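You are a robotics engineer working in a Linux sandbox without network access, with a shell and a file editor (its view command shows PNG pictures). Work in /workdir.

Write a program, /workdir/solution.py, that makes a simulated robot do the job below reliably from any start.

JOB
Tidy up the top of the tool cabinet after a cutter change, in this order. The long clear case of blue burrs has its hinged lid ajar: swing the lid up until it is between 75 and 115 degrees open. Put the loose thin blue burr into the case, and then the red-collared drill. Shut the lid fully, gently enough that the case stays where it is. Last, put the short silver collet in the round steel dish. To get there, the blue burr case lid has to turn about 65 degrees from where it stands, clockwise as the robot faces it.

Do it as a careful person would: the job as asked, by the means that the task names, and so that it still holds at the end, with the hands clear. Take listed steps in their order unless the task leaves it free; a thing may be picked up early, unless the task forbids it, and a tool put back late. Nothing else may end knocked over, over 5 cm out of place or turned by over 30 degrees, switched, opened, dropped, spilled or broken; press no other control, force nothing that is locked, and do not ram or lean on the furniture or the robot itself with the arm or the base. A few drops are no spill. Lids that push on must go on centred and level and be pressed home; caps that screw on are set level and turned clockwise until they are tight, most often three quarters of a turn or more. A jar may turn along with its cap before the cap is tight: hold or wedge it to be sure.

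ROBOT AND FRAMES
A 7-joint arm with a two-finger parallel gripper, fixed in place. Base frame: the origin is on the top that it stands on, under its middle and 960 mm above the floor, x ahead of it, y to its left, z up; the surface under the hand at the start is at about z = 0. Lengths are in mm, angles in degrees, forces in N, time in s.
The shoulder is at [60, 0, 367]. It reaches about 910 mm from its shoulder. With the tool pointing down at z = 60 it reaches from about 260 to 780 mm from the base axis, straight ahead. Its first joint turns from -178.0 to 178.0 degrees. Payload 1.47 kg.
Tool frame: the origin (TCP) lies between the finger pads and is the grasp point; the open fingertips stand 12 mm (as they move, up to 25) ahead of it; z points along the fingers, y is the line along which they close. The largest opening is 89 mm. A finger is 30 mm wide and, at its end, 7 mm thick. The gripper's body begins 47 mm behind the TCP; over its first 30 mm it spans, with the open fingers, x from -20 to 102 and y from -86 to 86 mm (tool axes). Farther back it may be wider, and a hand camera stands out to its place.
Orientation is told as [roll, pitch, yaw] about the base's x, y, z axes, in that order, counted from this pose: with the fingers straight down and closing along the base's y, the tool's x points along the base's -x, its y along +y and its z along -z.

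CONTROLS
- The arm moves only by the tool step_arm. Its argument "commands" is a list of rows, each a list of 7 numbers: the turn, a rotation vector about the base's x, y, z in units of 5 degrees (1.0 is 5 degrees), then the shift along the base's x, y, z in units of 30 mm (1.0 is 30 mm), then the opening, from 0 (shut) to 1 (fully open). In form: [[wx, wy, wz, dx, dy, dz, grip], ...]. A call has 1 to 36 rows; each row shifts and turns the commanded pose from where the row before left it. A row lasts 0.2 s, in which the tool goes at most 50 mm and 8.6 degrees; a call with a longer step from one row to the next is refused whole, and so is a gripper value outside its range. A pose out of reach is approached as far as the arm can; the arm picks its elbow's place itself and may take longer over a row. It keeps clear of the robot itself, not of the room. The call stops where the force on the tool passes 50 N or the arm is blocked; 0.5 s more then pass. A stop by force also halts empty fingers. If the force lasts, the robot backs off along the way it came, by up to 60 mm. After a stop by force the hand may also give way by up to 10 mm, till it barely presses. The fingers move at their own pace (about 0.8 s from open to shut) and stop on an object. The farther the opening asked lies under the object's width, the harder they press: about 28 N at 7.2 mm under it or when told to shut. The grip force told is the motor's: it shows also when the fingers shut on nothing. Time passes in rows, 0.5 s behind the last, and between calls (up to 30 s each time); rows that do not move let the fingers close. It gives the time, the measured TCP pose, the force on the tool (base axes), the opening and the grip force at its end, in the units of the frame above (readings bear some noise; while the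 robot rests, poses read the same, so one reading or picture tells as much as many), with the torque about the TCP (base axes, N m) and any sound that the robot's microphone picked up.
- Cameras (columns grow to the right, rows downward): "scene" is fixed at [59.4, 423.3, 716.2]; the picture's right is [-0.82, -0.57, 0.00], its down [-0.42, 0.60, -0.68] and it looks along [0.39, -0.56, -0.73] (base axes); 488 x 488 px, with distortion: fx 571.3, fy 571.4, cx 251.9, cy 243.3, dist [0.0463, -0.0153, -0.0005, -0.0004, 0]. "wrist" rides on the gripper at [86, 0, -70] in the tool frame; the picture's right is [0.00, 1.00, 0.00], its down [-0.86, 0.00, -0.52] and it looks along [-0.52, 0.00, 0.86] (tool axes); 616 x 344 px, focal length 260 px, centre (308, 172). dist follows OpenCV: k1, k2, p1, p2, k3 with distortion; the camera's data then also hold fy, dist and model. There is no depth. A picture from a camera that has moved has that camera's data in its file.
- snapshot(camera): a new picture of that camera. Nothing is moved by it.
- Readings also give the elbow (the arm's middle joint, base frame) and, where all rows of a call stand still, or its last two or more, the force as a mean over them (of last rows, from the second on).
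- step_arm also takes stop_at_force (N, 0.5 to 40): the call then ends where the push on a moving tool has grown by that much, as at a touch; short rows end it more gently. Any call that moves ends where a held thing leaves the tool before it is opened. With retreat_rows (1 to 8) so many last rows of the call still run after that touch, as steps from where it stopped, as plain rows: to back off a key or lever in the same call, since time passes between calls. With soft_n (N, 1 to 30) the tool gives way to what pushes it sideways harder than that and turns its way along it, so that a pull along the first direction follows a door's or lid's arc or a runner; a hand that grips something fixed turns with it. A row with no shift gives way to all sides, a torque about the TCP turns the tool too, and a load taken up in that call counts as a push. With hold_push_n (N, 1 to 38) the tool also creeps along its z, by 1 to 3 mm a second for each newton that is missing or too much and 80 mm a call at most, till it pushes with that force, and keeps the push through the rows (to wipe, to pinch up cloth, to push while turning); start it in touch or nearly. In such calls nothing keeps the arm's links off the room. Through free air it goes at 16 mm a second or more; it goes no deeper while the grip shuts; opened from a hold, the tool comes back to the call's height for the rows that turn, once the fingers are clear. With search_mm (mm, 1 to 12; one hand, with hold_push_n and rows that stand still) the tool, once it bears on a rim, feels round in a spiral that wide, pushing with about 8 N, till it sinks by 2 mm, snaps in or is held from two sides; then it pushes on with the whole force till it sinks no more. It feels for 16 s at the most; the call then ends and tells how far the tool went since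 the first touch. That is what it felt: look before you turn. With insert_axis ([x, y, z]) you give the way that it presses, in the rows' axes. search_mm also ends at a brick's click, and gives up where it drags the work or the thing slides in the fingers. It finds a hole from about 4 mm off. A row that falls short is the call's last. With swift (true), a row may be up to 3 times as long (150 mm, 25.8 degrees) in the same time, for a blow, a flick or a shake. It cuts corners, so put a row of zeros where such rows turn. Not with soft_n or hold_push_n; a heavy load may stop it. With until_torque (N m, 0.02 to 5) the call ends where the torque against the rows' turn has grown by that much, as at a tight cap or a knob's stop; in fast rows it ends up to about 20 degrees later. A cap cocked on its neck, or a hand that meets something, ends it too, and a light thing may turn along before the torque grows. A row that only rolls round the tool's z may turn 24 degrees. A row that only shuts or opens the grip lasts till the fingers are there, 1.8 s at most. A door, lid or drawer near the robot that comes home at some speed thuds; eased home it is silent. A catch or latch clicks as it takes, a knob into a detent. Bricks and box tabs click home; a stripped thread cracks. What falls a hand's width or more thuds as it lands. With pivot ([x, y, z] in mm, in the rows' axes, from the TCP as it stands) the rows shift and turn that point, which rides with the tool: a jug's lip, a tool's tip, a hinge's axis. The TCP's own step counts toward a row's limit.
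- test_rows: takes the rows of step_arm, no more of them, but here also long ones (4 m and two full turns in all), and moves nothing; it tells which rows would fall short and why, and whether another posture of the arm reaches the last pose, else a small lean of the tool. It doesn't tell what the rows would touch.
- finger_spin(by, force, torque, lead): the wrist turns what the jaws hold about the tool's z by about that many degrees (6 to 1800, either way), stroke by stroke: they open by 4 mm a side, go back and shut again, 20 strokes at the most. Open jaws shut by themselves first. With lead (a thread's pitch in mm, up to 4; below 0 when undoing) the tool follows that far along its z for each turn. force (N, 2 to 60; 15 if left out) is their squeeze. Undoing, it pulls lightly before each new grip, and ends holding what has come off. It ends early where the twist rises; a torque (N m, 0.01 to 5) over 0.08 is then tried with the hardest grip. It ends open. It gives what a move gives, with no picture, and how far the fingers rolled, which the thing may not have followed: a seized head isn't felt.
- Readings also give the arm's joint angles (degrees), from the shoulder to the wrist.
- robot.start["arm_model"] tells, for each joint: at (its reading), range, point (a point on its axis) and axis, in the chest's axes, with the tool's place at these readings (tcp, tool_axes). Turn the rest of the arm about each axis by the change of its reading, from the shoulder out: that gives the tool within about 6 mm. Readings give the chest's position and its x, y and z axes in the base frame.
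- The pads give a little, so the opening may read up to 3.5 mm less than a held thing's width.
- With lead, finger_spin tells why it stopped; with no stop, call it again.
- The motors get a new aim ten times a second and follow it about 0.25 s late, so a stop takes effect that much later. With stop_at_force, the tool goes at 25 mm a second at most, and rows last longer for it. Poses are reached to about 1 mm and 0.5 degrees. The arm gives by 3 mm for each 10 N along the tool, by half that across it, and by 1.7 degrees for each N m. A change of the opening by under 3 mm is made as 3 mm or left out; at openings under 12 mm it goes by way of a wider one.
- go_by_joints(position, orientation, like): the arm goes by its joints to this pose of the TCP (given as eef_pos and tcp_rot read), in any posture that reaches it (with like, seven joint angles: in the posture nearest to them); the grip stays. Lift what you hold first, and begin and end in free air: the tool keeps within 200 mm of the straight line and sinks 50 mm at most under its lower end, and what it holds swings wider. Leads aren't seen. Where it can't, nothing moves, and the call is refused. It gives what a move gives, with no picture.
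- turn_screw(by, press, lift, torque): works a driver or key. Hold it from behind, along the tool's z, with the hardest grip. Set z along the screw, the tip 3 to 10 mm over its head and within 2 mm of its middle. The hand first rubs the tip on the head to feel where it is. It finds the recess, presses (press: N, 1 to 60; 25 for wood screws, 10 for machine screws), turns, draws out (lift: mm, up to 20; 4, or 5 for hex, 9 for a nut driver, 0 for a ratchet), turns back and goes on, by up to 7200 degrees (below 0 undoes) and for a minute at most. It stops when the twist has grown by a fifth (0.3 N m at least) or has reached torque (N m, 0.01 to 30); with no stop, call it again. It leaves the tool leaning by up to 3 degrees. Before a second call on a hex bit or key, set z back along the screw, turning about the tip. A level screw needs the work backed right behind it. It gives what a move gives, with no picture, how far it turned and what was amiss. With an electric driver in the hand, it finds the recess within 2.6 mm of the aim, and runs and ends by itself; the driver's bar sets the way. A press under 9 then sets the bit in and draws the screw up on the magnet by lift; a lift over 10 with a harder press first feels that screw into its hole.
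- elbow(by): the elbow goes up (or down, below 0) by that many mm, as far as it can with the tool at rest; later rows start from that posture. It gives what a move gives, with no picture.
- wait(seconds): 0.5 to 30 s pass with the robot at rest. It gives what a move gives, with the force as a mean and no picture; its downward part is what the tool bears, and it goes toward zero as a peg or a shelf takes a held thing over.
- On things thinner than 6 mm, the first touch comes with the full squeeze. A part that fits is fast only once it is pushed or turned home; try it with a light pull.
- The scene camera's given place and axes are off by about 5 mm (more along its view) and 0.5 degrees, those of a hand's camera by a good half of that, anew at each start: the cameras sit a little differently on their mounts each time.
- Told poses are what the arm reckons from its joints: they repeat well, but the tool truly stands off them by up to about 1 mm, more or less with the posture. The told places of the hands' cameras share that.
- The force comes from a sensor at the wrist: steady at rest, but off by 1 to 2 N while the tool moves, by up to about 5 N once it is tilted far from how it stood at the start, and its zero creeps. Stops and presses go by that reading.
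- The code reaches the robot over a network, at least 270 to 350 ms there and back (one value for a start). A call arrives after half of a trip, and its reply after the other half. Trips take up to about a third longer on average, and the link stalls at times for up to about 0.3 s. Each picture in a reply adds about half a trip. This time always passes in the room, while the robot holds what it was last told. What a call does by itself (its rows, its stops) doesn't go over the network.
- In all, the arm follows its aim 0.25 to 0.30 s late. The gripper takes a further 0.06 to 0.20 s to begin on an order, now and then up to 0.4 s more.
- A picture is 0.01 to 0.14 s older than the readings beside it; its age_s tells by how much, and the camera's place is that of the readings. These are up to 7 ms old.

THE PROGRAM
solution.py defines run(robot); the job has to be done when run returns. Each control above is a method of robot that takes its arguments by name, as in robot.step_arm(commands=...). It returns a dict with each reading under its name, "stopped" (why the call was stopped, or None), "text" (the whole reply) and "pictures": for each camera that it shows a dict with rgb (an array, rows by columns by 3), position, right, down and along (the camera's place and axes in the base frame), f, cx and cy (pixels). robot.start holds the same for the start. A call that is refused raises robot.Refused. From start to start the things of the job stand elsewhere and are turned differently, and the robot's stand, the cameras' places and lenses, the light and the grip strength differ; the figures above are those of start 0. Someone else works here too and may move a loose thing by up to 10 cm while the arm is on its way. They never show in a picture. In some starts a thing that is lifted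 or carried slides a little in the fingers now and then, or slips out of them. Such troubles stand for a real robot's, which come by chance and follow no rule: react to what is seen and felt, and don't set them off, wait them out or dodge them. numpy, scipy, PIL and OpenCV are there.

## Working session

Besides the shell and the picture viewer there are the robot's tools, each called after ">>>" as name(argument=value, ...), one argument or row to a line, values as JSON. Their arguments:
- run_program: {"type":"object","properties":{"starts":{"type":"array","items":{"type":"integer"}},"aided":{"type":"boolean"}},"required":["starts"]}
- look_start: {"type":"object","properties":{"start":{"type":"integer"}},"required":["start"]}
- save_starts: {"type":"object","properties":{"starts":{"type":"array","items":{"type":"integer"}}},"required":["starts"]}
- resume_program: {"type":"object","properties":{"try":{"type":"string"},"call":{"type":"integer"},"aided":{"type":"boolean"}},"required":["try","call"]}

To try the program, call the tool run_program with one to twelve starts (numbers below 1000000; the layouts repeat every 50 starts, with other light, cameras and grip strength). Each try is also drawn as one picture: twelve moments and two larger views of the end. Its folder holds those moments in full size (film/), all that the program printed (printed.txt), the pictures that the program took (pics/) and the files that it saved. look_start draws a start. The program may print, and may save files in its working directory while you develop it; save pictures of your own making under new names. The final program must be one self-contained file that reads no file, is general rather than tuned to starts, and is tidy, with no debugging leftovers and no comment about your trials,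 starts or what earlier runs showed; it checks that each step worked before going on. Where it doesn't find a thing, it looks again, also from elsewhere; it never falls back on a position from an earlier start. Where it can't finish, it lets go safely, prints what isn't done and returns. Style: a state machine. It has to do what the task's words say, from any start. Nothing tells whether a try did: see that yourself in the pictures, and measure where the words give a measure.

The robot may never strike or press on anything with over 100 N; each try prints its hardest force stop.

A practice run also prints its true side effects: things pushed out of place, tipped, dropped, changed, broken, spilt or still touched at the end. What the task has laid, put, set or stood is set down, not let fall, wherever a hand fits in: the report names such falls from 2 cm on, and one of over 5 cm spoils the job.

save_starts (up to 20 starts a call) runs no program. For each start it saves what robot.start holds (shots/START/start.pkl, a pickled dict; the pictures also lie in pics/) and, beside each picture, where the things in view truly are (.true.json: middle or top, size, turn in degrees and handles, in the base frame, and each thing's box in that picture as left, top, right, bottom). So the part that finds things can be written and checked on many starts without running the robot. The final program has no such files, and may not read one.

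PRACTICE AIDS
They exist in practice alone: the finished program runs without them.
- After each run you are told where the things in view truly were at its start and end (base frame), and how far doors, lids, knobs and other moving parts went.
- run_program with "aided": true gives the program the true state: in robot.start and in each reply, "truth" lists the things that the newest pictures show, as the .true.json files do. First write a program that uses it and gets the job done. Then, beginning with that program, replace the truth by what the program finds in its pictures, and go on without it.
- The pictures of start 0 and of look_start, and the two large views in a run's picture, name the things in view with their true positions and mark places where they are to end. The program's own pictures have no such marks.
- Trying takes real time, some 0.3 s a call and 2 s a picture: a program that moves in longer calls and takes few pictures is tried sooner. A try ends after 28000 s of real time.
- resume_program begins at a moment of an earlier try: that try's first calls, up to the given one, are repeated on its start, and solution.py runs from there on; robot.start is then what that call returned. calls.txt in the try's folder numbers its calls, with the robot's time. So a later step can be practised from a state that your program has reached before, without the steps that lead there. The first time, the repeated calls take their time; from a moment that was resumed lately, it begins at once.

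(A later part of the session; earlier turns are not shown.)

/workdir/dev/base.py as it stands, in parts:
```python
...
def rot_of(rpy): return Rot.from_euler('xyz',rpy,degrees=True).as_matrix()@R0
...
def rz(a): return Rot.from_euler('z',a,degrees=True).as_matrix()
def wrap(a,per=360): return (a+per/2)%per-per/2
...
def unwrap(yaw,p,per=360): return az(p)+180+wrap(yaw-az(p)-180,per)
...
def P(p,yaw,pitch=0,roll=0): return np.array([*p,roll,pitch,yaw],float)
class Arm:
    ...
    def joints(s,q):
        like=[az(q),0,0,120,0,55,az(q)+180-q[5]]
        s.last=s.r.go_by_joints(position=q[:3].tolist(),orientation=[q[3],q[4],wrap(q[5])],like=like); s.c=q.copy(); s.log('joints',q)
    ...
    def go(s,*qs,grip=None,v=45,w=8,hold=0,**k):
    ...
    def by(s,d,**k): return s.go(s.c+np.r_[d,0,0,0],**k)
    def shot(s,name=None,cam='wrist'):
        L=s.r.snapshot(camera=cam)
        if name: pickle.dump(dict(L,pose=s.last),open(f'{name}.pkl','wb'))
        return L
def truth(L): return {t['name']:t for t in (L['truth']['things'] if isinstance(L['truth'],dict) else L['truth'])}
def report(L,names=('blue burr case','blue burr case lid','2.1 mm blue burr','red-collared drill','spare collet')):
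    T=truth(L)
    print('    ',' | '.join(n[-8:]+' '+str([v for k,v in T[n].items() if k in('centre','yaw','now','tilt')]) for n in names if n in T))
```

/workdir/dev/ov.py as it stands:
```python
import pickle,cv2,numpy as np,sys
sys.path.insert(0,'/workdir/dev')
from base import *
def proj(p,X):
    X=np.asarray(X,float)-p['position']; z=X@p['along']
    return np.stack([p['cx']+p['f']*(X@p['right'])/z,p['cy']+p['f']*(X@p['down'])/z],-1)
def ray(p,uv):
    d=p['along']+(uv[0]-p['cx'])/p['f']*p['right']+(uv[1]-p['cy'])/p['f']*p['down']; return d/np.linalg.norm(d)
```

```bash
cd /workdir/runs/007_start0; cat printed.txt | sed 's/\.0\([],]\)/\1/g; s/J \[[^]]*\]//; s/\[\] \[\]//' | cut -c1-190 | head -120
```

```text
joints [430, 220, 200, 0, 0, 270] -> [429.3, 219.8, 199.3] [0, 0, -90.1] F [0, -0.1, 0.1] gap 88.8 0.1  t 2.4 None 
--- 0 0.22 0
go [430, 220, 31, 0, 0, 270] -> [430.4, 220.2, 31.2] [0, 0, -90] F [0, -0.1, -0.1] gap 20.0 0.1  t 4.7 None 
go [430, 220, 20, 0, 0, 270] -> [429.9, 219.8, 25.2] [0, 0, -90] F [-0.1, -0.1, 0.4] gap 20.0 0.0  t 6.8 stopped in row 7: the force on the tool changed by as much a 
go [429.9, 219.8, 25.2, 0, 0, 270] -> [430, 219.8, 25.2] [0, 0, -90] F [-0.3, 0.1, -0.1] gap 20.0 0.0  t 8.3 None 
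go [429.9, 219.8, 25.2, 0, 0, 270] -> [431.1, 220.4, 27] [0.2, 0, -90] F [0.7, 0.2, 3] gap 0.0 22.5  t 10.2 None 
go [429.9, 219.8, 50.2, 0, 0, 270] -> [429.7, 220.1, 50.9] [0, 0, -90] F [0, 0.3, -0.1] gap 0.0 23.1  t 12.5 None 
     lue burr [[432, 220, 1], -180, 90]
go [429.9, 219.8, 26.7, 0, 0, 270] -> [429.8, 220, 27.3] [0, 0, -90] F [0.1, 0, -0.1] gap 0.0 22.5  t 14.5 None 
go [429.9, 219.8, 26.7, 0, 0, 270] -> [429.8, 220, 27.2] [0, 0, -90] F [0, 0, -0.1] gap 12.8 0.0  t 16.0 None 
go [429.9, 219.8, 66.7, 0, 0, 270] -> [429.3, 219.7, 67.1] [0.1, 0, -90] F [0, 0.4, 0] gap 12.8 0.0  t 17.1 None 
     lue burr [[434, 220, 1], 180, 90]
--- 0.7 0.22 0
go [434, 220, 31, 0, 0, 270] -> [433.8, 219.9, 31] [0, 0, -90] F [0, 0.1, -0.4] gap 20.0 0.0  t 19.2 None 
go [434, 220, 20, 0, 0, 270] -> [434.3, 220.2, 25.2] [0, 0, -90] F [0.1, 0.2, 0.4] gap 20.0 0.1  t 21.3 stopped in row 6: the force on the tool changed by as much a 
go [434.3, 220.2, 24.5, 0, 0, 270] -> [434.3, 220.2, 25.2] [0, 0, -90] F [-0.5, -0.2, 2.6] gap 20.0 0.0  t 22.8 None 
go [434.3, 220.2, 24.5, 0, 0, 270] -> [434.9, 220.4, 24.7] [0, 0, -90] F [0.6, 0.2, 1.1] gap 2.8 24.6  t 24.8 None 
go [434.3, 220.2, 49.5, 0, 0, 270] -> [434, 220, 49.4] [0, 0, -90] F [-0.1, 0, -0.4] gap 2.8 24.3  t 26.9 None 
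     lue burr [[434, 220, 27], 179, 90]
go [434.3, 220.2, 26.7, 0, 0, 270] -> [434.1, 220.2, 26.4] [0, 0, -90] F [0.3, 0.1, -0.2] gap 2.8 24.9  t 28.8 None 
go [434.3, 220.2, 26.7, 0, 0, 270] -> [433.9, 220.1, 26.6] [0, 0, -90] F [0.2, 0, -0.4] gap 12.8 0.1  t 30.6 None 
go [434.3, 220.2, 66.7, 0, 0, 270] -> [434.3, 220, 67] [0.1, 0, -90] F [-0.1, -0.1, -0.4] gap 12.8 0.2  t 31.9 None 
     lue burr [[433, 220, 1], 180, 90]
--- 1.5 0.22 0
go [433, 220, 31, 0, 0, 270] -> [432.4, 219.8, 31] [0, 0, -90] F [-0.1, 0.2, -0.1] gap 20.0 0.1  t 34.0 None 
go [433, 220, 20, 0, 0, 270] -> [433, 220.2, 25.3] [0, 0, -90] F [-0.4, -0.1, 0.2] gap 20.0 0.0  t 36.0 stopped in row 6: the force on the tool changed by as much a 
go [433, 220.2, 23.8, 0, 0, 270] -> [433, 220.2, 25.3] [0, 0, -90] F [-1.1, -0.7, 2.7] gap 20.0 0.0  t 37.5 None 
go [433, 220.2, 23.8, 0, 0, 270] -> [434.9, 220.9, 26.8] [0.3, 0.1, -90] F [0.5, -0.5, 7.3] gap 0.0 21.7  t 39.5 None 
go [433, 220.2, 48.8, 0, 0, 270] -> [432.9, 219.9, 38.6] [0.1, 0, -90] F [0.1, 0.1, 0.2] gap 0.0 22.4  t 40.8 stopped in row 3: the held thing left the tool; the commande 
     lue burr [[434, 220, 1], -180, 90]
go [432.9, 219.9, 26.8, 0.1, 0, 270] -> [433.1, 220.2, 27.2] [0, 0, -90] F [0.3, 0.1, 0.2] gap 0.0 23.4  t 42.6 None 
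go [432.9, 219.9, 26.8, 0.1, 0, 270] -> [432.8, 220.2, 27.1] [0, 0, -90] F [0.1, 0, -0.1] gap 12.8 0.0  t 44.0 None 
go [432.9, 219.9, 66.8, 0.1, 0, 270] -> [432.5, 220.2, 66.3] [0.1, 0, -90] F [0.1, 0.1, -0.5] gap 12.8 0.1  t 45.1 None 
     lue burr [[435, 220, 1], 0, 90]
--- 2.5 0.22 0
go [435, 220, 31, 0, 0, 270] -> [434.7, 220.2, 30.8] [0, 0, -90] F [0.1, -0.2, -0.3] gap 20.0 0.1  t 47.2 None 
go [435, 220, 20, 0, 0, 270] -> [435.1, 220, 25.4] [0, 0, -90] F [-0.1, 0.1, 0] gap 20.0 0.0  t 49.3 stopped in row 6: the force on the tool changed by as much a 
go [435.1, 220, 22.9, 0, 0, 270] -> [435.2, 220.1, 25.4] [0, 0, -90] F [-1.6, -0.9, 4.9] gap 20.0 0.0  t 50.7 None 
go [435.1, 220, 22.9, 0, 0, 270] -> [435.5, 220.5, 24.7] [0.1, 0, -89.9] F [-0.3, 0.3, 4.5] gap 2.4 24.4  t 52.8 None 
go [435.1, 220, 47.9, 0, 0, 270] -> [434.5, 219.8, 27.2] [-0.1, 0, -89.9] F [0, 0.3, -0.1] gap 0.0 22.6  t 53.7 stopped in row 2: the held thing left the tool; the commande 
     lue burr [[436, 219, 1], 0, 90]
go [434.5, 219.8, 26.9, -0.1, 0, 270.1] -> [434.5, 219.7, 27.2] [0, 0, -89.9] F [0.3, 0.1, 0.1] gap 0.0 22.8  t 55.2 None 
go [434.5, 219.8, 26.9, -0.1, 0, 270.1] -> [434.5, 219.7, 27.1] [0, 0, -89.9] F [0.1, 0.2, -0.2] gap 12.8 0.2  t 56.7 None 
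go [434.5, 219.8, 66.9, -0.1, 0, 270.1] -> [434.1, 220, 66.9] [0.1, 0, -89.9] F [0.4, 0.1, -0.1] gap 12.8 0.0  t 57.8 None 
     lue burr [[439, 219, 1], 0, 90]
--- 1.5 0.15 0
go [439, 219, 31, 0, 0, 270] -> [438.9, 218.5, 30.9] [0, 0, -90] F [0, 0.2, -0.2] gap 12.8 0.0  t 60.1 None 
go [439, 219, 20, 0, 0, 270] -> [439.4, 219, 25.1] [0, 0, -89.9] F [-0.4, 0, 0.2] gap 12.8 0.1  t 62.1 stopped in row 6: the force on the tool changed by as much a 
go [439.4, 219, 23.6, 0, 0, 270.1] -> [439.5, 219, 25.1] [0, 0, -89.9] F [-1.3, -0.3, 2.6] gap 12.8 0.0  t 63.5 None 
go [439.4, 219, 23.6, 0, 0, 270.1] -> [439.4, 218.9, 24.6] [0, 0, -90] F [-0.3, 0.3, 2.7] gap 2.8 24.7  t 65.6 None 
go [439.4, 219, 48.6, 0, 0, 270.1] -> [439.3, 218.9, 48.9] [0, 0, -90] F [0.3, 0.2, -0.3] gap 2.8 24.2  t 67.7 None 
     lue burr [[439, 219, 26], 0, 90]
go [439.4, 219, 26.6, 0, 0, 270.1] -> [439.3, 219, 26.8] [0, 0, -90] F [0, 0.1, -0.2] gap 2.8 24.4  t 69.6 None 
go [439.4, 219, 26.6, 0, 0, 270.1] -> [439.1, 218.8, 26.9] [0, 0, -90] F [0, -0.1, -0.3] gap 12.8 0.0  t 71.1 None 
go [439.4, 219, 66.6, 0, 0, 270.1] -> [438.9, 218.9, 66.3] [0.1, 0, -90] F [0.4, -0.2, -0.3] gap 12.8 0.1  t 72.2 None 
     lue burr [[438, 219, 1], 0, 90]
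--- 1.5 0.15 5
go [438, 214, 31, 0, 0, 270] -> [437.9, 213.7, 31.2] [0, 0, -90] F [-0.2, 0.5, -0.2] gap 12.8 0.1  t 74.3 None 
go [438, 214, 20, 0, 0, 270] -> [438.1, 213.8, 25.2] [0, 0, -90] F [-0.1, -0.4, 0] gap 12.8 0.1  t 76.4 stopped in row 7: the force on the tool changed by as much a 
go [438.1, 213.8, 23.7, 0, 0, 270] -> [438.2, 213.8, 25.2] [0, 0, -90] F [-0.6, -1, 2.3] gap 12.8 0.0  t 77.9 None 
go [438.1, 213.8, 23.7, 0, 0, 270] -> [437.8, 214, 24.7] [0, 0, -90] F [-0.2, -0.3, 2.5] gap 2.4 24.3  t 79.5 None 
go [438.1, 213.8, 48.7, 0, 0, 270] -> [437.8, 214.2, 48.9] [0, 0, -90] F [0.2, -0.2, -0.5] gap 2.4 24.4  t 81.8 None 
     lue burr [[438, 219, 26], 0, 90]
go [438.1, 213.8, 26.7, 0, 0, 270] -> [438.2, 214.5, 26.4] [0, 0, -90] F [-0.3, -0.2, -0.3] gap 2.4 24.6  t 83.8 None 
go [438.1, 213.8, 26.7, 0, 0, 270] -> [438.1, 214.3, 26.5] [0, 0, -90] F [-0.2, -0.1, -0.2] gap 12.8 0.1  t 85.0 None 
go [438.1, 213.8, 66.7, 0, 0, 270] -> [436.9, 214.1, 66.7] [0.1, 0, -89.9] F [0.2, 0.1, -0.3] gap 12.8 0.1  t 86.1 None 
     lue burr [[437, 219, 1], 0, 90]
--- 1.5 0.15 -5
go [437, 224, 31, 0, 0, 270] -> [436.1, 224.2, 31] [0, 0, -90] F [0.1, -0.2, -0.4] gap 12.8 0.1  t 88.2 None 
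go [437, 224, 20, 0, 0, 270] -> [436.5, 224.5, 25.3] [0, 0, -90] F [0, -0.1, 0] gap 12.8 0.1  t 90.3 stopped in row 6: the force on the tool changed by as much a 
go [436.5, 224.5, 23.8, 0, 0, 270] -> [436.6, 224.5, 25.3] [0, 0, -90] F [-0.9, -0.8, 2.2] gap 12.8 0.0  t 91.8 None 
go [436.5, 224.5, 23.8, 0, 0, 270] -> [436.7, 224.5, 24.8] [0.1, 0.1, -90] F [0.9, 0.6, 2.3] gap 2.8 24.4  t 93.9 None 
go [436.5, 224.5, 48.8, 0, 0, 270] -> [436.9, 224.6, 48.2] [0, 0, -90] F [0, 0, -0.2] gap 2.8 24.3  t 95.9 None 
     lue burr [[437, 219, 25], -2, 90]
go [436.5, 224.5, 26.8, 0, 0, 270] -> [436.7, 224.2, 26.7] [0, 0, -90] F [-0.1, -0.1, -0.3] gap 2.8 24.7  t 97.8 None 
go [436.5, 224.5, 26.8, 0, 0, 270] -> [436.6, 224.1, 26.8] [0, 0, -90] F [-0.1, -0.2, -0.3] gap 12.8 0.0  t 99.3 None 
go [436.5, 224.5, 66.8, 0, 0, 270] -> [436.3, 223.9, 66.5] [0.1, 0, -90] F [0, 0.1, -0.4] gap 12.8 0.1  t 100.4 None 
     lue burr [[437, 219, 1], 180, 90]
--- 1 0.15 0
go [437, 219, 31, 0, 0, 270] -> [436.8, 218.9, 30.8] [0, 0, -90] F [0.1, 0.1, -0.4] gap 12.8 0.1  t 102.5 None 
go [437, 219, 20, 0, 0, 270] -> [437, 219, 25] [0, 0, -90] F [0.4, -0.3, 0.3] gap 12.8 0.0  t 104.6 stopped in row 6: the force on the tool changed by as much a 
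go [437, 219, 24, 0, 0, 270] -> [437.1, 219, 25] [0, 0, -90] F [-0.4, -0.6, 2.8] gap 12.8 0.0  t 106.1 None 
go [437, 219, 24, 0, 0, 270] -> [438, 219.5, 27] [0, 0, -90] F [0.2, 0, 1.6] gap 0.0 22.6  t 108.3 stopped in row 3: the held thing left the tool; the commande 
go [438, 219.5, 52, 0, 0, 270] -> [437.8, 219.5, 52.2] [0, 0, -90] F [0.2, -0.1, -0.3] gap 0.0 22.1  t 110.3 None 
     lue burr [[439, 219, 1], -180, 90]
go [438, 219.5, 26.5, 0, 0, 270] -> [438.4, 219.7, 27] [0, 0, -90] F [-0.7, -0.5, 2.3] gap 0.0 22.4  t 112.5 None 
go [438, 219.5, 26.5, 0, 0, 270] -> [437.4, 219.3, 26] [0, 0, -90] F [0, -0.3, -0.4] gap 12.8 0.1  t 113.7 None 
go [438, 219.5, 66.5, 0, 0, 270] -> [437.2, 219.3, 65.8] [0.1, 0, -90] F [0.1, -0.3, -0.5] gap 12.8 0.0  t 114.8 None 
     lue burr [[441, 219, 1], -180, 90]
--- 0.5 0.15 0
go [441, 219, 31, 0, 0, 270] -> [440.9, 219, 30.7] [0, 0, -90] F [0.3, -0.1, 0] gap 12.8 0.1  t 116.9 None 
go [441, 219, 20, 0, 0, 270] -> [440.9, 219.1, 25.3] [0, 0, -90] F [0.3, -0.1, 0.1] gap 12.8 0.1  t 119.0 stopped in row 6: the force on the tool changed by as much a 
go [440.9, 219.1, 24.8, 0, 0, 270] -> [440.9, 219, 25.3] [0, 0, -90] F [0.1, -0.1, 0] gap 12.8 0.0  t 120.4 None 
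go [440.9, 219.1, 24.8, 0, 0, 270] -> [440.7, 219.1, 24.9] [0, 0, -90] F [0.3, -0.3, -0.2] gap 2.8 24.9  t 122.3 None 
go [440.9, 219.1, 49.8, 0, 0, 270] -> [440.7, 219, 49.9] [0, 0, -90] F [-0.1, -0.2, -0.7] gap 2.8 25.2  t 124.3 None 
     lue burr [[441, 219, 27], 179, 90]
go [440.9, 219.1, 26.8, 0, 0, 270] -> [440.7, 219.1, 26.7] [0, 0, -90] F [0, -0.5, -0.2] gap 2.8 25.6  t 126.2 None 
go [440.9, 219.1, 26.8, 0, 0, 270] -> [440.8, 219.2, 26.6] [0, 0, -90] F [0.1, -0.4, -0.3] gap 12.8 0.1  t 127.5 None 
go [440.9, 219.1, 66.8, 0, 0, 270] -> [440.3, 218.6, 66.2] [0, 0, -90] F [0.1, -0.4, 0.1] gap 12.8 0.1  t 128.6 None 
     lue burr [[442, 219, 1], 0, 90]
```

```bash
cd /workdir; cat > dev/e4.py <<'E'
def run(robot):
    a=Arm(robot)
    T=truth(robot.start)
    n='2.1 mm blue burr'
    def upd(L):
        T.update(truth(L))
    p=np.array(T[n]['centre'])*[1,1,0]
    a.joints(P(p+[0,0,200],unwrap(T[n]['yaw']+90,p,180)))
    a.log=lambda *x:None
    V={'A':dict(),'B':dict(mid=6,pre=1),'C':dict(pre=4.5),'D':dict(mid=6,pre=1,end=1.5),'E':dict(pitch=20),'F':dict(ends=1,g=48),'G':dict(end=1.5),'H':dict(mid=6,pre=3)}
    def attempt(g=13,pre=1.5,mid=None,end=0,pitch=0,ends=0):
        p=np.array(T[n]['centre'])*[1,1,0]; yw=unwrap(T[n]['yaw']+(0 if ends else 90),p,180)
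        if pitch: p=p-rot_of([0,pitch,yw])@[15,0,25]
        else: p=p+[0,0,25]
        o=[]
        a.go(P(p+[0,0,25],yw,pitch),P(p+[0,0,5],yw,pitch),grip=g/88.8,hold=2)
        a.go(P(p+[0,0,-5],yw,pitch),v=1.5,stop_at_force=2.5); z=a.c[2]; o+=['z',z]
        if mid:
            a.go(grip=mid/88.8); o+=['mid',a.last['finger_gap'],a.p[2]]
        a.by([0,0,-pre],hold=1); o+=['pre',a.last['finger_gap'],a.p[2],a.last['wrist_force'][2]]
        a.go(grip=end/88.8,hold=1); o+=['shut',a.last['finger_gap'],a.p[2],a.last['gripper_force'],a.last['wrist_force'][2]]
        c=a.c.copy(); c[2]=z
        a.go(c+[0,0,20,0,0,0],v=5);o+=['up',a.last['finger_gap']]
        if not a.last['stopped']:
            a.go(c+[20,40,30,0,0,40],c+[0,0,20,0,0,0]);o+=['shake',a.last['finger_gap'],a.last['gripper_force']]
        a.go(c+[0,0,1.5,0,0,0],v=8); a.go(grip=g/88.8); a.by([0,0,40]); upd(a.shot())
        return [x if isinstance(x,str) else round(float(x),1) for x in o]+T[n]['centre']+[T[n]['yaw']]
    for r in range(5):
        for k,v in V.items(): print(k,*attempt(**v))
E
cat dev/base.py dev/e4.py > solution.py
```

```text
(no output)
```

>>> run_program(
  starts=[0],
  aided=true,
)

```text
start 0: the program ran to its end; ended at 661 s after 410 calls; force stops 5, the hardest at 50 N; side effects: none; picture: runs/008_start0/film.png
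truly, at the start (base frame, mm): blue burr case lid middle [420.0, 77.0, 28.0], turned to 29.9 degrees (shut 0.0, open 175.0); 2.1 mm blue burr middle [430.0, 220.0, 1.0], turned 180.0 degrees; blue burr case middle [417.0, 83.0, 7.0], turned 28.0 degrees; red-collared drill middle [350.0, 220.0, 3.0], turned 180.0 degrees; spare collet middle [350.0, -11.0, 5.0], turned 180.0 degrees; screw dish middle [487.0, -110.0, 11.0], turned -12.0 degrees; 1.8 mm blue burr middle [435.0, 88.0, 7.0], turned 28.0 degrees; 1.7 mm blue burr middle [429.0, 84.0, 7.0], turned 28.0 degrees; 1.6 mm blue burr middle [422.0, 81.0, 7.0], turned 28.0 degrees; 1.5 mm blue burr middle [416.0, 78.0, 7.0], turned 28.0 degrees; 1.4 mm blue burr middle [409.0, 74.0, 7.0], turned 28.0 degrees; 1.2 mm blue burr middle [403.0, 71.0, 7.0], turned 28.0 degrees; collared gold burr middle [396.0, 67.0, 7.0], turned 28.0 degrees; 1.0 mm blue burr middle [390.0, 64.0, 7.0], turned 28.0 degrees; spare nut middle [484.0, -87.0, 4.0], turned 8.0 degrees; spare nut middle [470.0, -96.0, 4.0], turned -12.0 degrees
truly, at the end (base frame, mm): blue burr case lid middle [420.0, 77.0, 28.0], turned to 29.9 degrees (shut 0.0, open 175.0); 2.1 mm blue burr middle [447.0, 274.0, 1.0], turned -134.0 degrees; blue burr case middle [417.0, 83.0, 7.0], turned 28.0 degrees; red-collared drill middle [350.0, 220.0, 3.0], turned 180.0 degrees; spare collet middle [350.0, -11.0, 5.0], turned 180.0 degrees; screw dish middle [487.0, -110.0, 11.0], turned -12.0 degrees; 1.8 mm blue burr middle [435.0, 88.0, 7.0], turned 28.0 degrees; 1.7 mm blue burr middle [429.0, 84.0, 7.0], turned 28.0 degrees; 1.6 mm blue burr middle [422.0, 81.0, 7.0], turned 28.0 degrees; 1.5 mm blue burr middle [416.0, 78.0, 7.0], turned 28.0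 degrees; 1.4 mm blue burr middle [409.0, 74.0, 7.0], turned 28.0 degrees; 1.2 mm blue burr middle [403.0, 71.0, 7.0], turned 28.0 degrees; collared gold burr middle [396.0, 67.0, 7.0], turned 28.0 degrees; 1.0 mm blue burr middle [390.0, 64.0, 7.0], turned 28.0 degrees; top tool cabinet drawer middle [230.0, 169.0, -88.0], slid to 0.0 (shut 0.0, open 375.0); second tool cabinet drawer middle [230.0, 169.0, -181.0], slid to 0.0 (shut 0.0, open 375.0)
truly, parts that move: blue burr case lid turns from 0 (shut) to 175 (open) degrees: 29.9 at the start, 29.9 to 29.9 on the way, 29.9 at the end; top tool cabinet drawer slides from 0 (shut) to 375 (open) mm: 0 at the start, 0 to 0 on the way, 0 at the end; second tool cabinet drawer slides from 0 (shut) to 375 (open) mm: 0 at the start, 0 to 0 on the way, 0 at the end
 24.8 24.7 7.3 up 2.8 shake 2.8 24.2 420.0 243.0 1.0 -139.0
A z 25.3 pre 13.2 25.2 2.6 shut 2.4 24.8 23.9 2.2 up 2.4 shake 0.0 22.9 447.0 274.0 1.0 -134.0
SHORT (np.float64(5.239274758971897), 0.6165715972757521)
B z 34.3 mid 5.6 34.1 pre 5.6 33.9 2.4 shut 0.0 33.0 22.4 -0.1 up 0.0 shake 0.0 22.9 447.0 274.0 1.0 -134.0
SHORT (np.float64(4.580392996239504), 0.5201062103089132)
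SHORT (np.float64(4.666904755831221), 0.40002946455710037)
SHORT (np.float64(5.0497524691810565), 0.5099394492129382)
C z 34.0 pre 13.6 32.7 5.7 shut 0.0 29.2 23.0 0.0 up 0.0 shake 0.0 23.1 447.0 274.0 1.0 -134.0
SHORT (np.float64(5.750652136931946), 0.6405227613316012)
D z 34.4 mid 6.0 34.9 pre 5.6 34.8 4.0 shut 0.0 34.3 22.7 2.5 up 0.0 shake 0.0 22.6 447.0 274.0 1.0 -134.0
E z 38.4 pre 9.2 38.4 10.1 shut 0.0 38.1 2.1 8.3 up 0.0 447.0 274.0 1.0 -134.0
F z 32.8 pre 48.4 32.7 5.8 shut 0.0 30.9 23.0 0.0 up 0.0 shake 0.0 22.9 447.0 274.0 1.0 -134.0
SHORT (np.float64(5.651548460377918), 0.30013833820776636)
G z 34.4 pre 12.8 34.6 4.0 shut 0.0 33.0 22.8 -0.3 up 0.0 shake 0.0 22.5 447.0 274.0 1.0 -134.0
SHORT (np.float64(4.838388161361176), 0.20001473227855016)
H z 34.5 mid 5.6 35.0 pre 6.0 34.4 6.3 shut 0.0 34.3 21.4 4.5 up 0.0 shake 0.0 21.9 447.0 274.0 1.0 -134.0
SHORT (np.float64(5.413871073455667), 0.4896485467701576)
A z 34.2 pre 13.2 34.1 3.4 shut 0.0 34.2 21.0 3.4 up 0.0 shake 0.0 21.1 447.0 274.0 1.0 -134.0
SHORT (np.float64(5.278257288158654), 0.5479219192458633)
B z 35.0 mid 5.6 35.0 pre 5.6 34.0 -0.1 shut 0.0 33.8 22.5 -0.2 up 0.0 shake 0.0 23.0 447.0 274.0 1.0 -134.0
SHORT (np.float64(4.61410879802373), 0.3000220984178252)
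SHORT (np.float64(4.482186966203003), 0.41284857271682696)
SHORT (np.float64(4.821825380496477), 0.4123408846746592)
C z 34.2 pre 13.6 33.1 5.5 shut 0.0 29.1 22.6 -0.4 up 0.0 shake 0.0 22.9 447.0 274.0 1.0 -134.0
SHORT (np.float64(5.605354582896626), 0.6083209843819247)
D z 34.8 mid 5.6 34.8 pre 5.6 34.3 0.7 shut 0.0 34.2 22.8 -0.1 up 0.0 shake 0.0 22.6 447.0 274.0 1.0 -134.0
E z 37.8 pre 12.8 37.7 2.7 shut 0.0 38.0 22.6 3.4 up 0.0 447.0 274.0 1.0 -134.0
F z 32.9 pre 48.4 32.9 4.3 shut 17.2 35.0 0.3 -0.2 up 0.0 shake 0.0 20.3 447.0 274.0 1.0 -134.0
SHORT (np.float64(5.1234753829798), 0.45844342352334577)
G z 34.7 pre 13.2 35.1 3.7 shut 0.0 32.8 20.3 -0.6 up 0.0 shake 0.0 21.1 447.0 274.0 1.0 -134.0
SHORT (np.float64(4.9173163412577), 0.3605815598012994)
H z 34.2 mid 6.0 34.6 pre 6.4 33.9 5.5 shut 0.0 34.4 22.8 6.1 up 0.0 shake 0.0 22.9 447.0 274.0 1.0 -134.0
```

```bash
cd /workdir/runs/008_start0; sort -s -k1,1 printed.txt
```

```text
A z 25.2 pre 12.4 25.2 2.7 shut 0.0 27.1 21.8 1.9 up 0.0 shake 0.0 22.0 434.0 220.0 1.0 0.0
A z 25.2 pre 12.8 25.2 2.7 shut 2.8 24.7 24.3 2.6 up 2.8 shake 2.8 24.3 410.0 221.0 1.0 -169.0
A z 25.3 pre 12.8 25.3 2.4 shut 2.8 24.6 24.8 2.7 up 2.8 shake 2.8 25.0 423.0 244.0 1.0 -148.0
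A z 25.3 pre 13.2 25.2 2.6 shut 2.4 24.8 23.9 2.2 up 2.4 shake 0.0 22.9 447.0 274.0 1.0 -134.0
A z 34.2 pre 13.2 34.1 3.4 shut 0.0 34.2 21.0 3.4 up 0.0 shake 0.0 21.1 447.0 274.0 1.0 -134.0
B z 25.3 mid 6.0 25.2 pre 6.0 25.0 2.1 shut 0.0 26.7 21.1 5.9 up 0.0 437.0 220.0 1.0 0.0
B z 25.2 mid 6.0 25.1 pre 6.0 25.1 2.5 shut 2.8 25.0 24.6 2.3 up 2.8 shake 2.8 24.7 409.0 221.0 1.0 -169.0
B z 25.4 mid 6.0 25.4 pre 6.0 25.1 1.7 shut 2.8 24.9 24.8 2.2 up 2.8 shake 2.8 24.3 423.0 245.0 1.0 -148.0
B z 34.3 mid 5.6 34.1 pre 5.6 33.9 2.4 shut 0.0 33.0 22.4 -0.1 up 0.0 shake 0.0 22.9 447.0 274.0 1.0 -134.0
B z 35.0 mid 5.6 35.0 pre 5.6 34.0 -0.1 shut 0.0 33.8 22.5 -0.2 up 0.0 shake 0.0 23.0 447.0 274.0 1.0 -134.0
C z 25.4 pre 13.2 25.3 9.7 shut 2.8 24.6 7.1 8.3 up 2.8 shake 2.8 6.9 436.0 220.0 1.0 0.0
C z 25.1 pre 13.2 25.1 10.3 shut 2.8 24.7 7.7 8.4 up 2.8 shake 0.0 22.3 423.0 243.0 1.0 32.0
C z 25.2 pre 13.6 25.1 9.6 shut 2.8 24.8 24.5 9.7 up 2.8 shake 2.8 24.4 424.0 245.0 1.0 -148.0
C z 34.0 pre 13.6 32.7 5.7 shut 0.0 29.2 23.0 0.0 up 0.0 shake 0.0 23.1 447.0 274.0 1.0 -134.0
C z 34.2 pre 13.6 33.1 5.5 shut 0.0 29.1 22.6 -0.4 up 0.0 shake 0.0 22.9 447.0 274.0 1.0 -134.0
D z 25.3 mid 6.0 25.2 pre 6.0 25.0 2.1 shut 0.0 26.8 22.0 6.7 up 0.0 439.0 220.0 1.0 -180.0
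D z 25.3 mid 6.0 25.3 pre 6.0 25.0 1.6 shut 0.0 27.0 17.9 1.0 up 0.0 shake 0.0 17.9 422.0 242.0 1.0 32.0
D z 25.2 mid 6.0 25.2 pre 6.0 25.0 2.0 shut 0.0 26.8 22.2 6.3 up 0.0 426.0 247.0 1.0 -148.0
D z 34.4 mid 6.0 34.9 pre 5.6 34.8 4.0 shut 0.0 34.3 22.7 2.5 up 0.0 shake 0.0 22.6 447.0 274.0 1.0 -134.0
D z 34.8 mid 5.6 34.8 pre 5.6 34.3 0.7 shut 0.0 34.2 22.8 -0.1 up 0.0 shake 0.0 22.6 447.0 274.0 1.0 -134.0
E z 28.8 pre 12.8 28.8 2.9 shut 0.0 28.0 22.7 2.2 up 0.0 shake 0.0 23.0 439.0 220.0 1.0 180.0
E z 29.0 pre 12.8 29.0 2.9 shut 0.0 28.2 22.7 2.4 up 0.0 shake 0.0 22.7 422.0 242.0 1.0 32.0
E z 28.8 pre 12.8 28.8 2.7 shut 0.0 28.0 21.9 2.5 up 0.0 shake 0.0 23.1 426.0 247.0 1.0 -147.0
E z 38.4 pre 9.2 38.4 10.1 shut 0.0 38.1 2.1 8.3 up 0.0 447.0 274.0 1.0 -134.0
E z 37.8 pre 12.8 37.7 2.7 shut 0.0 38.0 22.6 3.4 up 0.0 447.0 274.0 1.0 -134.0
F z 23.4 pre 48.0 23.3 2.5 shut 38.0 24.5 27.8 6.5 up 38.0 shake 38.0 27.1 438.0 220.0 1.0 -180.0
F z 23.4 pre 48.0 23.4 2.3 shut 38.0 24.4 28.4 6.7 up 38.0 shake 38.0 27.6 421.0 243.0 1.0 32.0
F z 23.2 pre 48.0 23.1 2.4 shut 38.0 24.5 26.2 7.1 up 38.0 shake 38.0 25.6 425.0 247.0 1.0 -147.0
F z 32.8 pre 48.4 32.7 5.8 shut 0.0 30.9 23.0 0.0 up 0.0 shake 0.0 22.9 447.0 274.0 1.0 -134.0
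F z 32.9 pre 48.4 32.9 4.3 shut 17.2 35.0 0.3 -0.2 up 0.0 shake 0.0 20.3 447.0 274.0 1.0 -134.0
G z 25.2 pre 12.8 25.2 2.6 shut 2.8 24.6 7.7 2.7 up 2.8 shake 0.0 22.6 426.0 226.0 1.0 -164.0
G z 25.2 pre 12.8 25.2 2.5 shut 0.0 26.7 22.2 7.0 up 0.0 422.0 244.0 1.0 32.0
G z 25.3 pre 13.2 25.2 2.7 shut 2.4 24.9 24.4 3.1 up 2.4 shake 0.0 23.1 420.0 243.0 1.0 -139.0
G z 34.4 pre 12.8 34.6 4.0 shut 0.0 33.0 22.8 -0.3 up 0.0 shake 0.0 22.5 447.0 274.0 1.0 -134.0
G z 34.7 pre 13.2 35.1 3.7 shut 0.0 32.8 20.3 -0.6 up 0.0 shake 0.0 21.1 447.0 274.0 1.0 -134.0
H z 25.1 mid 6.0 25.0 pre 6.0 24.7 6.7 shut 2.8 24.7 24.6 5.5 up 0.0 shake 0.0 17.4 411.0 221.0 1.0 -169.0
H z 25.3 mid 6.0 25.2 pre 6.0 24.9 7.0 shut 2.4 24.7 24.7 6.8 up 2.4 shake 2.4 24.3 422.0 244.0 1.0 32.0
H z 25.2 mid 6.0 25.2 pre 6.0 24.9 6.7 shut 2.8 24.8 24.7 7.3 up 2.8 shake 2.8 24.2 420.0 243.0 1.0 -139.0
H z 34.5 mid 5.6 35.0 pre 6.0 34.4 6.3 shut 0.0 34.3 21.4 4.5 up 0.0 shake 0.0 21.9 447.0 274.0 1.0 -134.0
H z 34.2 mid 6.0 34.6 pre 6.4 33.9 5.5 shut 0.0 34.4 22.8 6.1 up 0.0 shake 0.0 22.9 447.0 274.0 1.0 -134.0
SHORT (np.float64(4.40113621693308), 0.10000736613927508)
SHORT (np.float64(4.319722213291033), 2.5446311724408587e-14)
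SHORT (np.float64(4.50111097397076), 0.0)
SHORT (np.float64(4.701063709417266), 0.10000736613927506)
SHORT (np.float64(5.77330763135207), 0.3906343454280661)
SHORT (np.float64(4.414748010928825), 0.10000736613927506)
SHORT (np.float64(4.342810150121701), 0.14143176455582965)
SHORT (np.float64(5.239274758971897), 0.6165715972757521)
SHORT (np.float64(4.580392996239504), 0.5201062103089132)
SHORT (np.float64(4.666904755831221), 0.40002946455710037)
SHORT (np.float64(5.0497524691810565), 0.5099394492129382)
SHORT (np.float64(5.750652136931946), 0.6405227613316012)
SHORT (np.float64(5.651548460377918), 0.30013833820776636)
SHORT (np.float64(4.838388161361176), 0.20001473227855016)
SHORT (np.float64(5.413871073455667), 0.4896485467701576)
SHORT (np.float64(5.278257288158654), 0.5479219192458633)
SHORT (np.float64(4.61410879802373), 0.3000220984178252)
SHORT (np.float64(4.482186966203003), 0.41284857271682696)
SHORT (np.float64(4.821825380496477), 0.4123408846746592)
SHORT (np.float64(5.605354582896626), 0.6083209843819247)
SHORT (np.float64(5.1234753829798), 0.45844342352334577)
SHORT (np.float64(4.9173163412577), 0.3605815598012994)
joints [430.0, 220.0, 200.0, 0.0, 0.0, 270.0] -> [430.1, 219.9, 199.5] [-0.1, -0.1, -90.0] F [0.0, -0.1, -0.1] gap 88.8 0.1 J [40, 4, -9, 135, 1, 40, -60] t 2.4 None [] []
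```

```bash
cd /workdir; cat > dev/e5.py <<'E'
def run(robot):
    a=Arm(robot)
    T=truth(robot.start)
    st={}
    def upd(L):
        T.update(truth(L)); report(L,['blue burr case','blue burr case lid'])
        st['c']=np.array(T['blue burr case']['centre'])*[1,1,0]; st['yaw']=T['blue burr case']['yaw']
    upd(robot.start)
    W=lambda v:st['c']+rz(st['yaw'])@np.array(v,float)
    c,yaw=st['c'],st['yaw']
    psi=unwrap(yaw,c,180); sg=1 if abs(wrap(psi-yaw))<90 else -1
    def hook(phi,th,off=0,d=6):
        roll=-sg*th; R=rot_of([roll,0,psi])
        C=W([0,-26.7+52.3*np.cos(np.radians(phi)),8.2+52.3*np.sin(np.radians(phi))])
        return P(C-R@np.array([0,-sg*(7+off),25-d]),psi,0,roll)
    a.joints(P(W([0,60,250]),psi))
    a.go(grip=0)
    log=a.log; a.log=lambda *x:None
    q=hook(30,45,6,-25); a.go(q+[0,0,40,0,0,0],q); 
    a.go(hook(30,45,6),v=6)
    th=lambda phi:np.interp(phi,[30,40,95],[45,45,0])
    a.go(hook(30,45,4),hook(30,45,2),*[hook(f,th(f)) for f in np.arange(30,86,2.5)])
    a.go(hook(85,th(85),12),v=6); a.by([0,0,50]); upd(a.shot('h5'))
    for roll in (8,0):
        R=rot_of([-sg*roll,0,psi])
        f=lambda y:P(W([25.5,y,15+28*np.sin(np.radians(roll))])-R@[0,0,24.2],psi,0,-sg*roll)
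        a.go(f(25)+[0,0,60,0,0,0],grip=42/88.8); a.go(f(25),v=10)
        for y in (15,10,5,1,-2):
            a.go(f(y),v=2); print(roll,y); upd(a.shot(f'r{roll}_{y}'))
        a.go(f(15),v=4); a.by([0,0,70])
    a.go(P([520,100,120],270),grip=0); a.shot('e0')
    for x in (540,560,580):
        a.go(P([x,100,60],270)); a.go(P([x,100,15],270),v=4,stop_at_force=3); print('z at',x,a.p)
        a.by([0,0,30])
    a.go(P([625,100,70],270)); a.shot('e1')
    for h in (2,8,14,20,26,32,38,44,50,56,62):
        a.go(P([625,100,35-h],270),v=10,stop_at_force=4)
        a.go(P([540,100,35-h],270),v=4,stop_at_force=3); print('h',h,a.p)
        a.by([15,0,0])
    a.by([0,0,120])
E
cat dev/base.py dev/e5.py > solution.py; python3 - <<'E'
import sys,pickle; sys.path.insert(0,'/workdir/dev')
from ov import *
p=pickle.load(open('/workdir/shots/0/start.pkl','rb'))['pictures']['wrist']
for uv in [(300,168),(300,174),(160,170),(432,171),(475,10),(104,10)]:
    d=ray(p,uv); print(uv,p['position']+d*(10-p['position'][2])/d[2])
E
```

```text
(300, 168) [560.65503615  78.26122308  10.        ]
(300, 174) [571.94568948  78.06792978  10.        ]
(160, 170) [ 564.25080152 -147.59531495   10.        ]
(432, 171) [566.38533719 291.23669529  10.        ]
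(475, 10) [345.84398064 287.72245682  10.        ]
(104, 10) [ 345.2685425  -148.86462178   10.        ]
```

```bash
cd /workdir; ls; ls dev runs; cat dev/base.py; cat dev/e5.py
```

```text
dev
pics
runs
shots
show_truth.py
solution.py
start0
tbl.py
dev:
base.py
e1.py
e2.py
e3.py
e4.py
e5.py
ov.py

runs:
003_start0
004_start0
005_start0
006_start0
007_start0
008_start0
import numpy as np, cv2, pickle, json
from scipy.spatial.transform import Rotation as Rot
R0=np.diag([-1.,1.,-1.])
def rot_of(rpy): return Rot.from_euler('xyz',rpy,degrees=True).as_matrix()@R0
def rpy_of(R): return Rot.from_matrix(R@R0).as_euler('xyz',degrees=True)
def rz(a): return Rot.from_euler('z',a,degrees=True).as_matrix()
def wrap(a,per=360): return (a+per/2)%per-per/2
def az(p): return np.degrees(np.arctan2(p[1],p[0]))
def unwrap(yaw,p,per=360): return az(p)+180+wrap(yaw-az(p)-180,per)
CAM=np.array([86.,0,-70])
def P(p,yaw,pitch=0,roll=0): return np.array([*p,roll,pitch,yaw],float)
class Arm:
    def __init__(s,robot):
        s.r=robot; s.last=robot.start; s.grip=min(1,robot.start['finger_gap']/88.8)
        s.c=np.r_[s.p,s.last['tcp_rot']]
    @property
    def p(s): return np.array(s.last['eef_pos'],float)
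    def sync(s):
        r=np.array(s.last['tcp_rot'],float); r[2]=s.c[5]+wrap(r[2]-s.c[5]); s.c=np.r_[s.p,r]
    def log(s,t,q):
        L=s.last
        print(t,np.round(q,1).tolist(),'->',L['eef_pos'],L['tcp_rot'],'F',L['wrist_force'],'gap',L['finger_gap'],L['gripper_force'],'J',[int(j) for j in L['joint angles']],'t',L['clock'],L['stopped'] and L['stopped'][:60],[l for l in L['text'].split('\n') if l.split(':')[0] not in L and not l.startswith(('joints allow','stopped in'))],[k for k in L if 'sound' in k])
    def joints(s,q):
        like=[az(q),0,0,120,0,55,az(q)+180-q[5]]
        s.last=s.r.go_by_joints(position=q[:3].tolist(),orientation=[q[3],q[4],wrap(q[5])],like=like); s.c=q.copy(); s.log('joints',q)
    def rows(s,qs,v,w):
        rows=[]; a=s.c
        for b in qs:
            n=int(max(1,np.ceil(np.linalg.norm((b-a)[:3])/v),np.ceil(np.abs((b-a)[3:]).sum()/w)))
            for k in range(n):
                u,x=a+(b-a)*k/n,a+(b-a)*(k+1)/n
                rv=Rot.from_matrix(rot_of(x[3:])@rot_of(u[3:]).T).as_rotvec(degrees=True)
                rows.append([*(rv/5).tolist(),*((x-u)[:3]/30).tolist(),float(s.grip)])
            a=b
        return rows
    def go(s,*qs,grip=None,v=45,w=8,hold=0,**k):
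        if grip is not None: s.grip=grip
        qs=qs or [s.c]
        rows=s.rows(qs,v,w)+[[0]*6+[float(s.grip)]]*hold
        for i in range(0,len(rows),36):
            s.last=s.r.step_arm(commands=rows[i:i+36],**k)
            if s.last['stopped']: break
        s.c=qs[-1].copy()
        err=np.linalg.norm(s.p-s.c[:3]),Rot.from_matrix(rot_of(s.last['tcp_rot'])@rot_of(s.c[3:]).T).magnitude()*57.3
        s.log('go',s.c)
        if s.last['stopped']: s.sync()
        elif err[0]>4 or err[1]>2.5: print('SHORT',err); s.sync()
        return s.last
    def by(s,d,**k): return s.go(s.c+np.r_[d,0,0,0],**k)
    def shot(s,name=None,cam='wrist'):
        L=s.r.snapshot(camera=cam)
        if name: pickle.dump(dict(L,pose=s.last),open(f'{name}.pkl','wb'))
        return L
def truth(L): return {t['name']:t for t in (L['truth']['things'] if isinstance(L['truth'],dict) else L['truth'])}
def report(L,names=('blue burr case','blue burr case lid','2.1 mm blue burr','red-collared drill','spare collet')):
    T=truth(L)
    print('    ',' | '.join(n[-8:]+' '+str([v for k,v in T[n].items() if k in('centre','yaw','now','tilt')]) for n in names if n in T))
def run(robot):
    a=Arm(robot)
    T=truth(robot.start)
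    st={}
    def upd(L):
        T.update(truth(L)); report(L,['blue burr case','blue burr case lid'])
        st['c']=np.array(T['blue burr case']['centre'])*[1,1,0]; st['yaw']=T['blue burr case']['yaw']
    upd(robot.start)
    W=lambda v:st['c']+rz(st['yaw'])@np.array(v,float)
    c,yaw=st['c'],st['yaw']
    psi=unwrap(yaw,c,180); sg=1 if abs(wrap(psi-yaw))<90 else -1
    def hook(phi,th,off=0,d=6):
        roll=-sg*th; R=rot_of([roll,0,psi])
        C=W([0,-26.7+52.3*np.cos(np.radians(phi)),8.2+52.3*np.sin(np.radians(phi))])
        return P(C-R@np.array([0,-sg*(7+off),25-d]),psi,0,roll)
    a.joints(P(W([0,60,250]),psi))
    a.go(grip=0)
    log=a.log; a.log=lambda *x:None
    q=hook(30,45,6,-25); a.go(q+[0,0,40,0,0,0],q); 
    a.go(hook(30,45,6),v=6)
    th=lambda phi:np.interp(phi,[30,40,95],[45,45,0])
    a.go(hook(30,45,4),hook(30,45,2),*[hook(f,th(f)) for f in np.arange(30,86,2.5)])
    a.go(hook(85,th(85),12),v=6); a.by([0,0,50]); upd(a.shot('h5'))
    for roll in (8,0):
        R=rot_of([-sg*roll,0,psi])
        f=lambda y:P(W([25.5,y,15+28*np.sin(np.radians(roll))])-R@[0,0,24.2],psi,0,-sg*roll)
        a.go(f(25)+[0,0,60,0,0,0],grip=42/88.8); a.go(f(25),v=10)
        for y in (15,10,5,1,-2):
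            a.go(f(y),v=2); print(roll,y); upd(a.shot(f'r{roll}_{y}'))
        a.go(f(15),v=4); a.by([0,0,70])
    a.go(P([520,100,120],270),grip=0); a.shot('e0')
    for x in (540,560,580):
        a.go(P([x,100,60],270)); a.go(P([x,100,15],270),v=4,stop_at_force=3); print('z at',x,a.p)
        a.by([0,0,30])
    a.go(P([625,100,70],270)); a.shot('e1')
    for h in (2,8,14,20,26,32,38,44,50,56,62):
        a.go(P([625,100,35-h],270),v=10,stop_at_force=4)
        a.go(P([540,100,35-h],270),v=4,stop_at_force=3); print('h',h,a.p)
        a.by([15,0,0])
    a.by([0,0,120])
```

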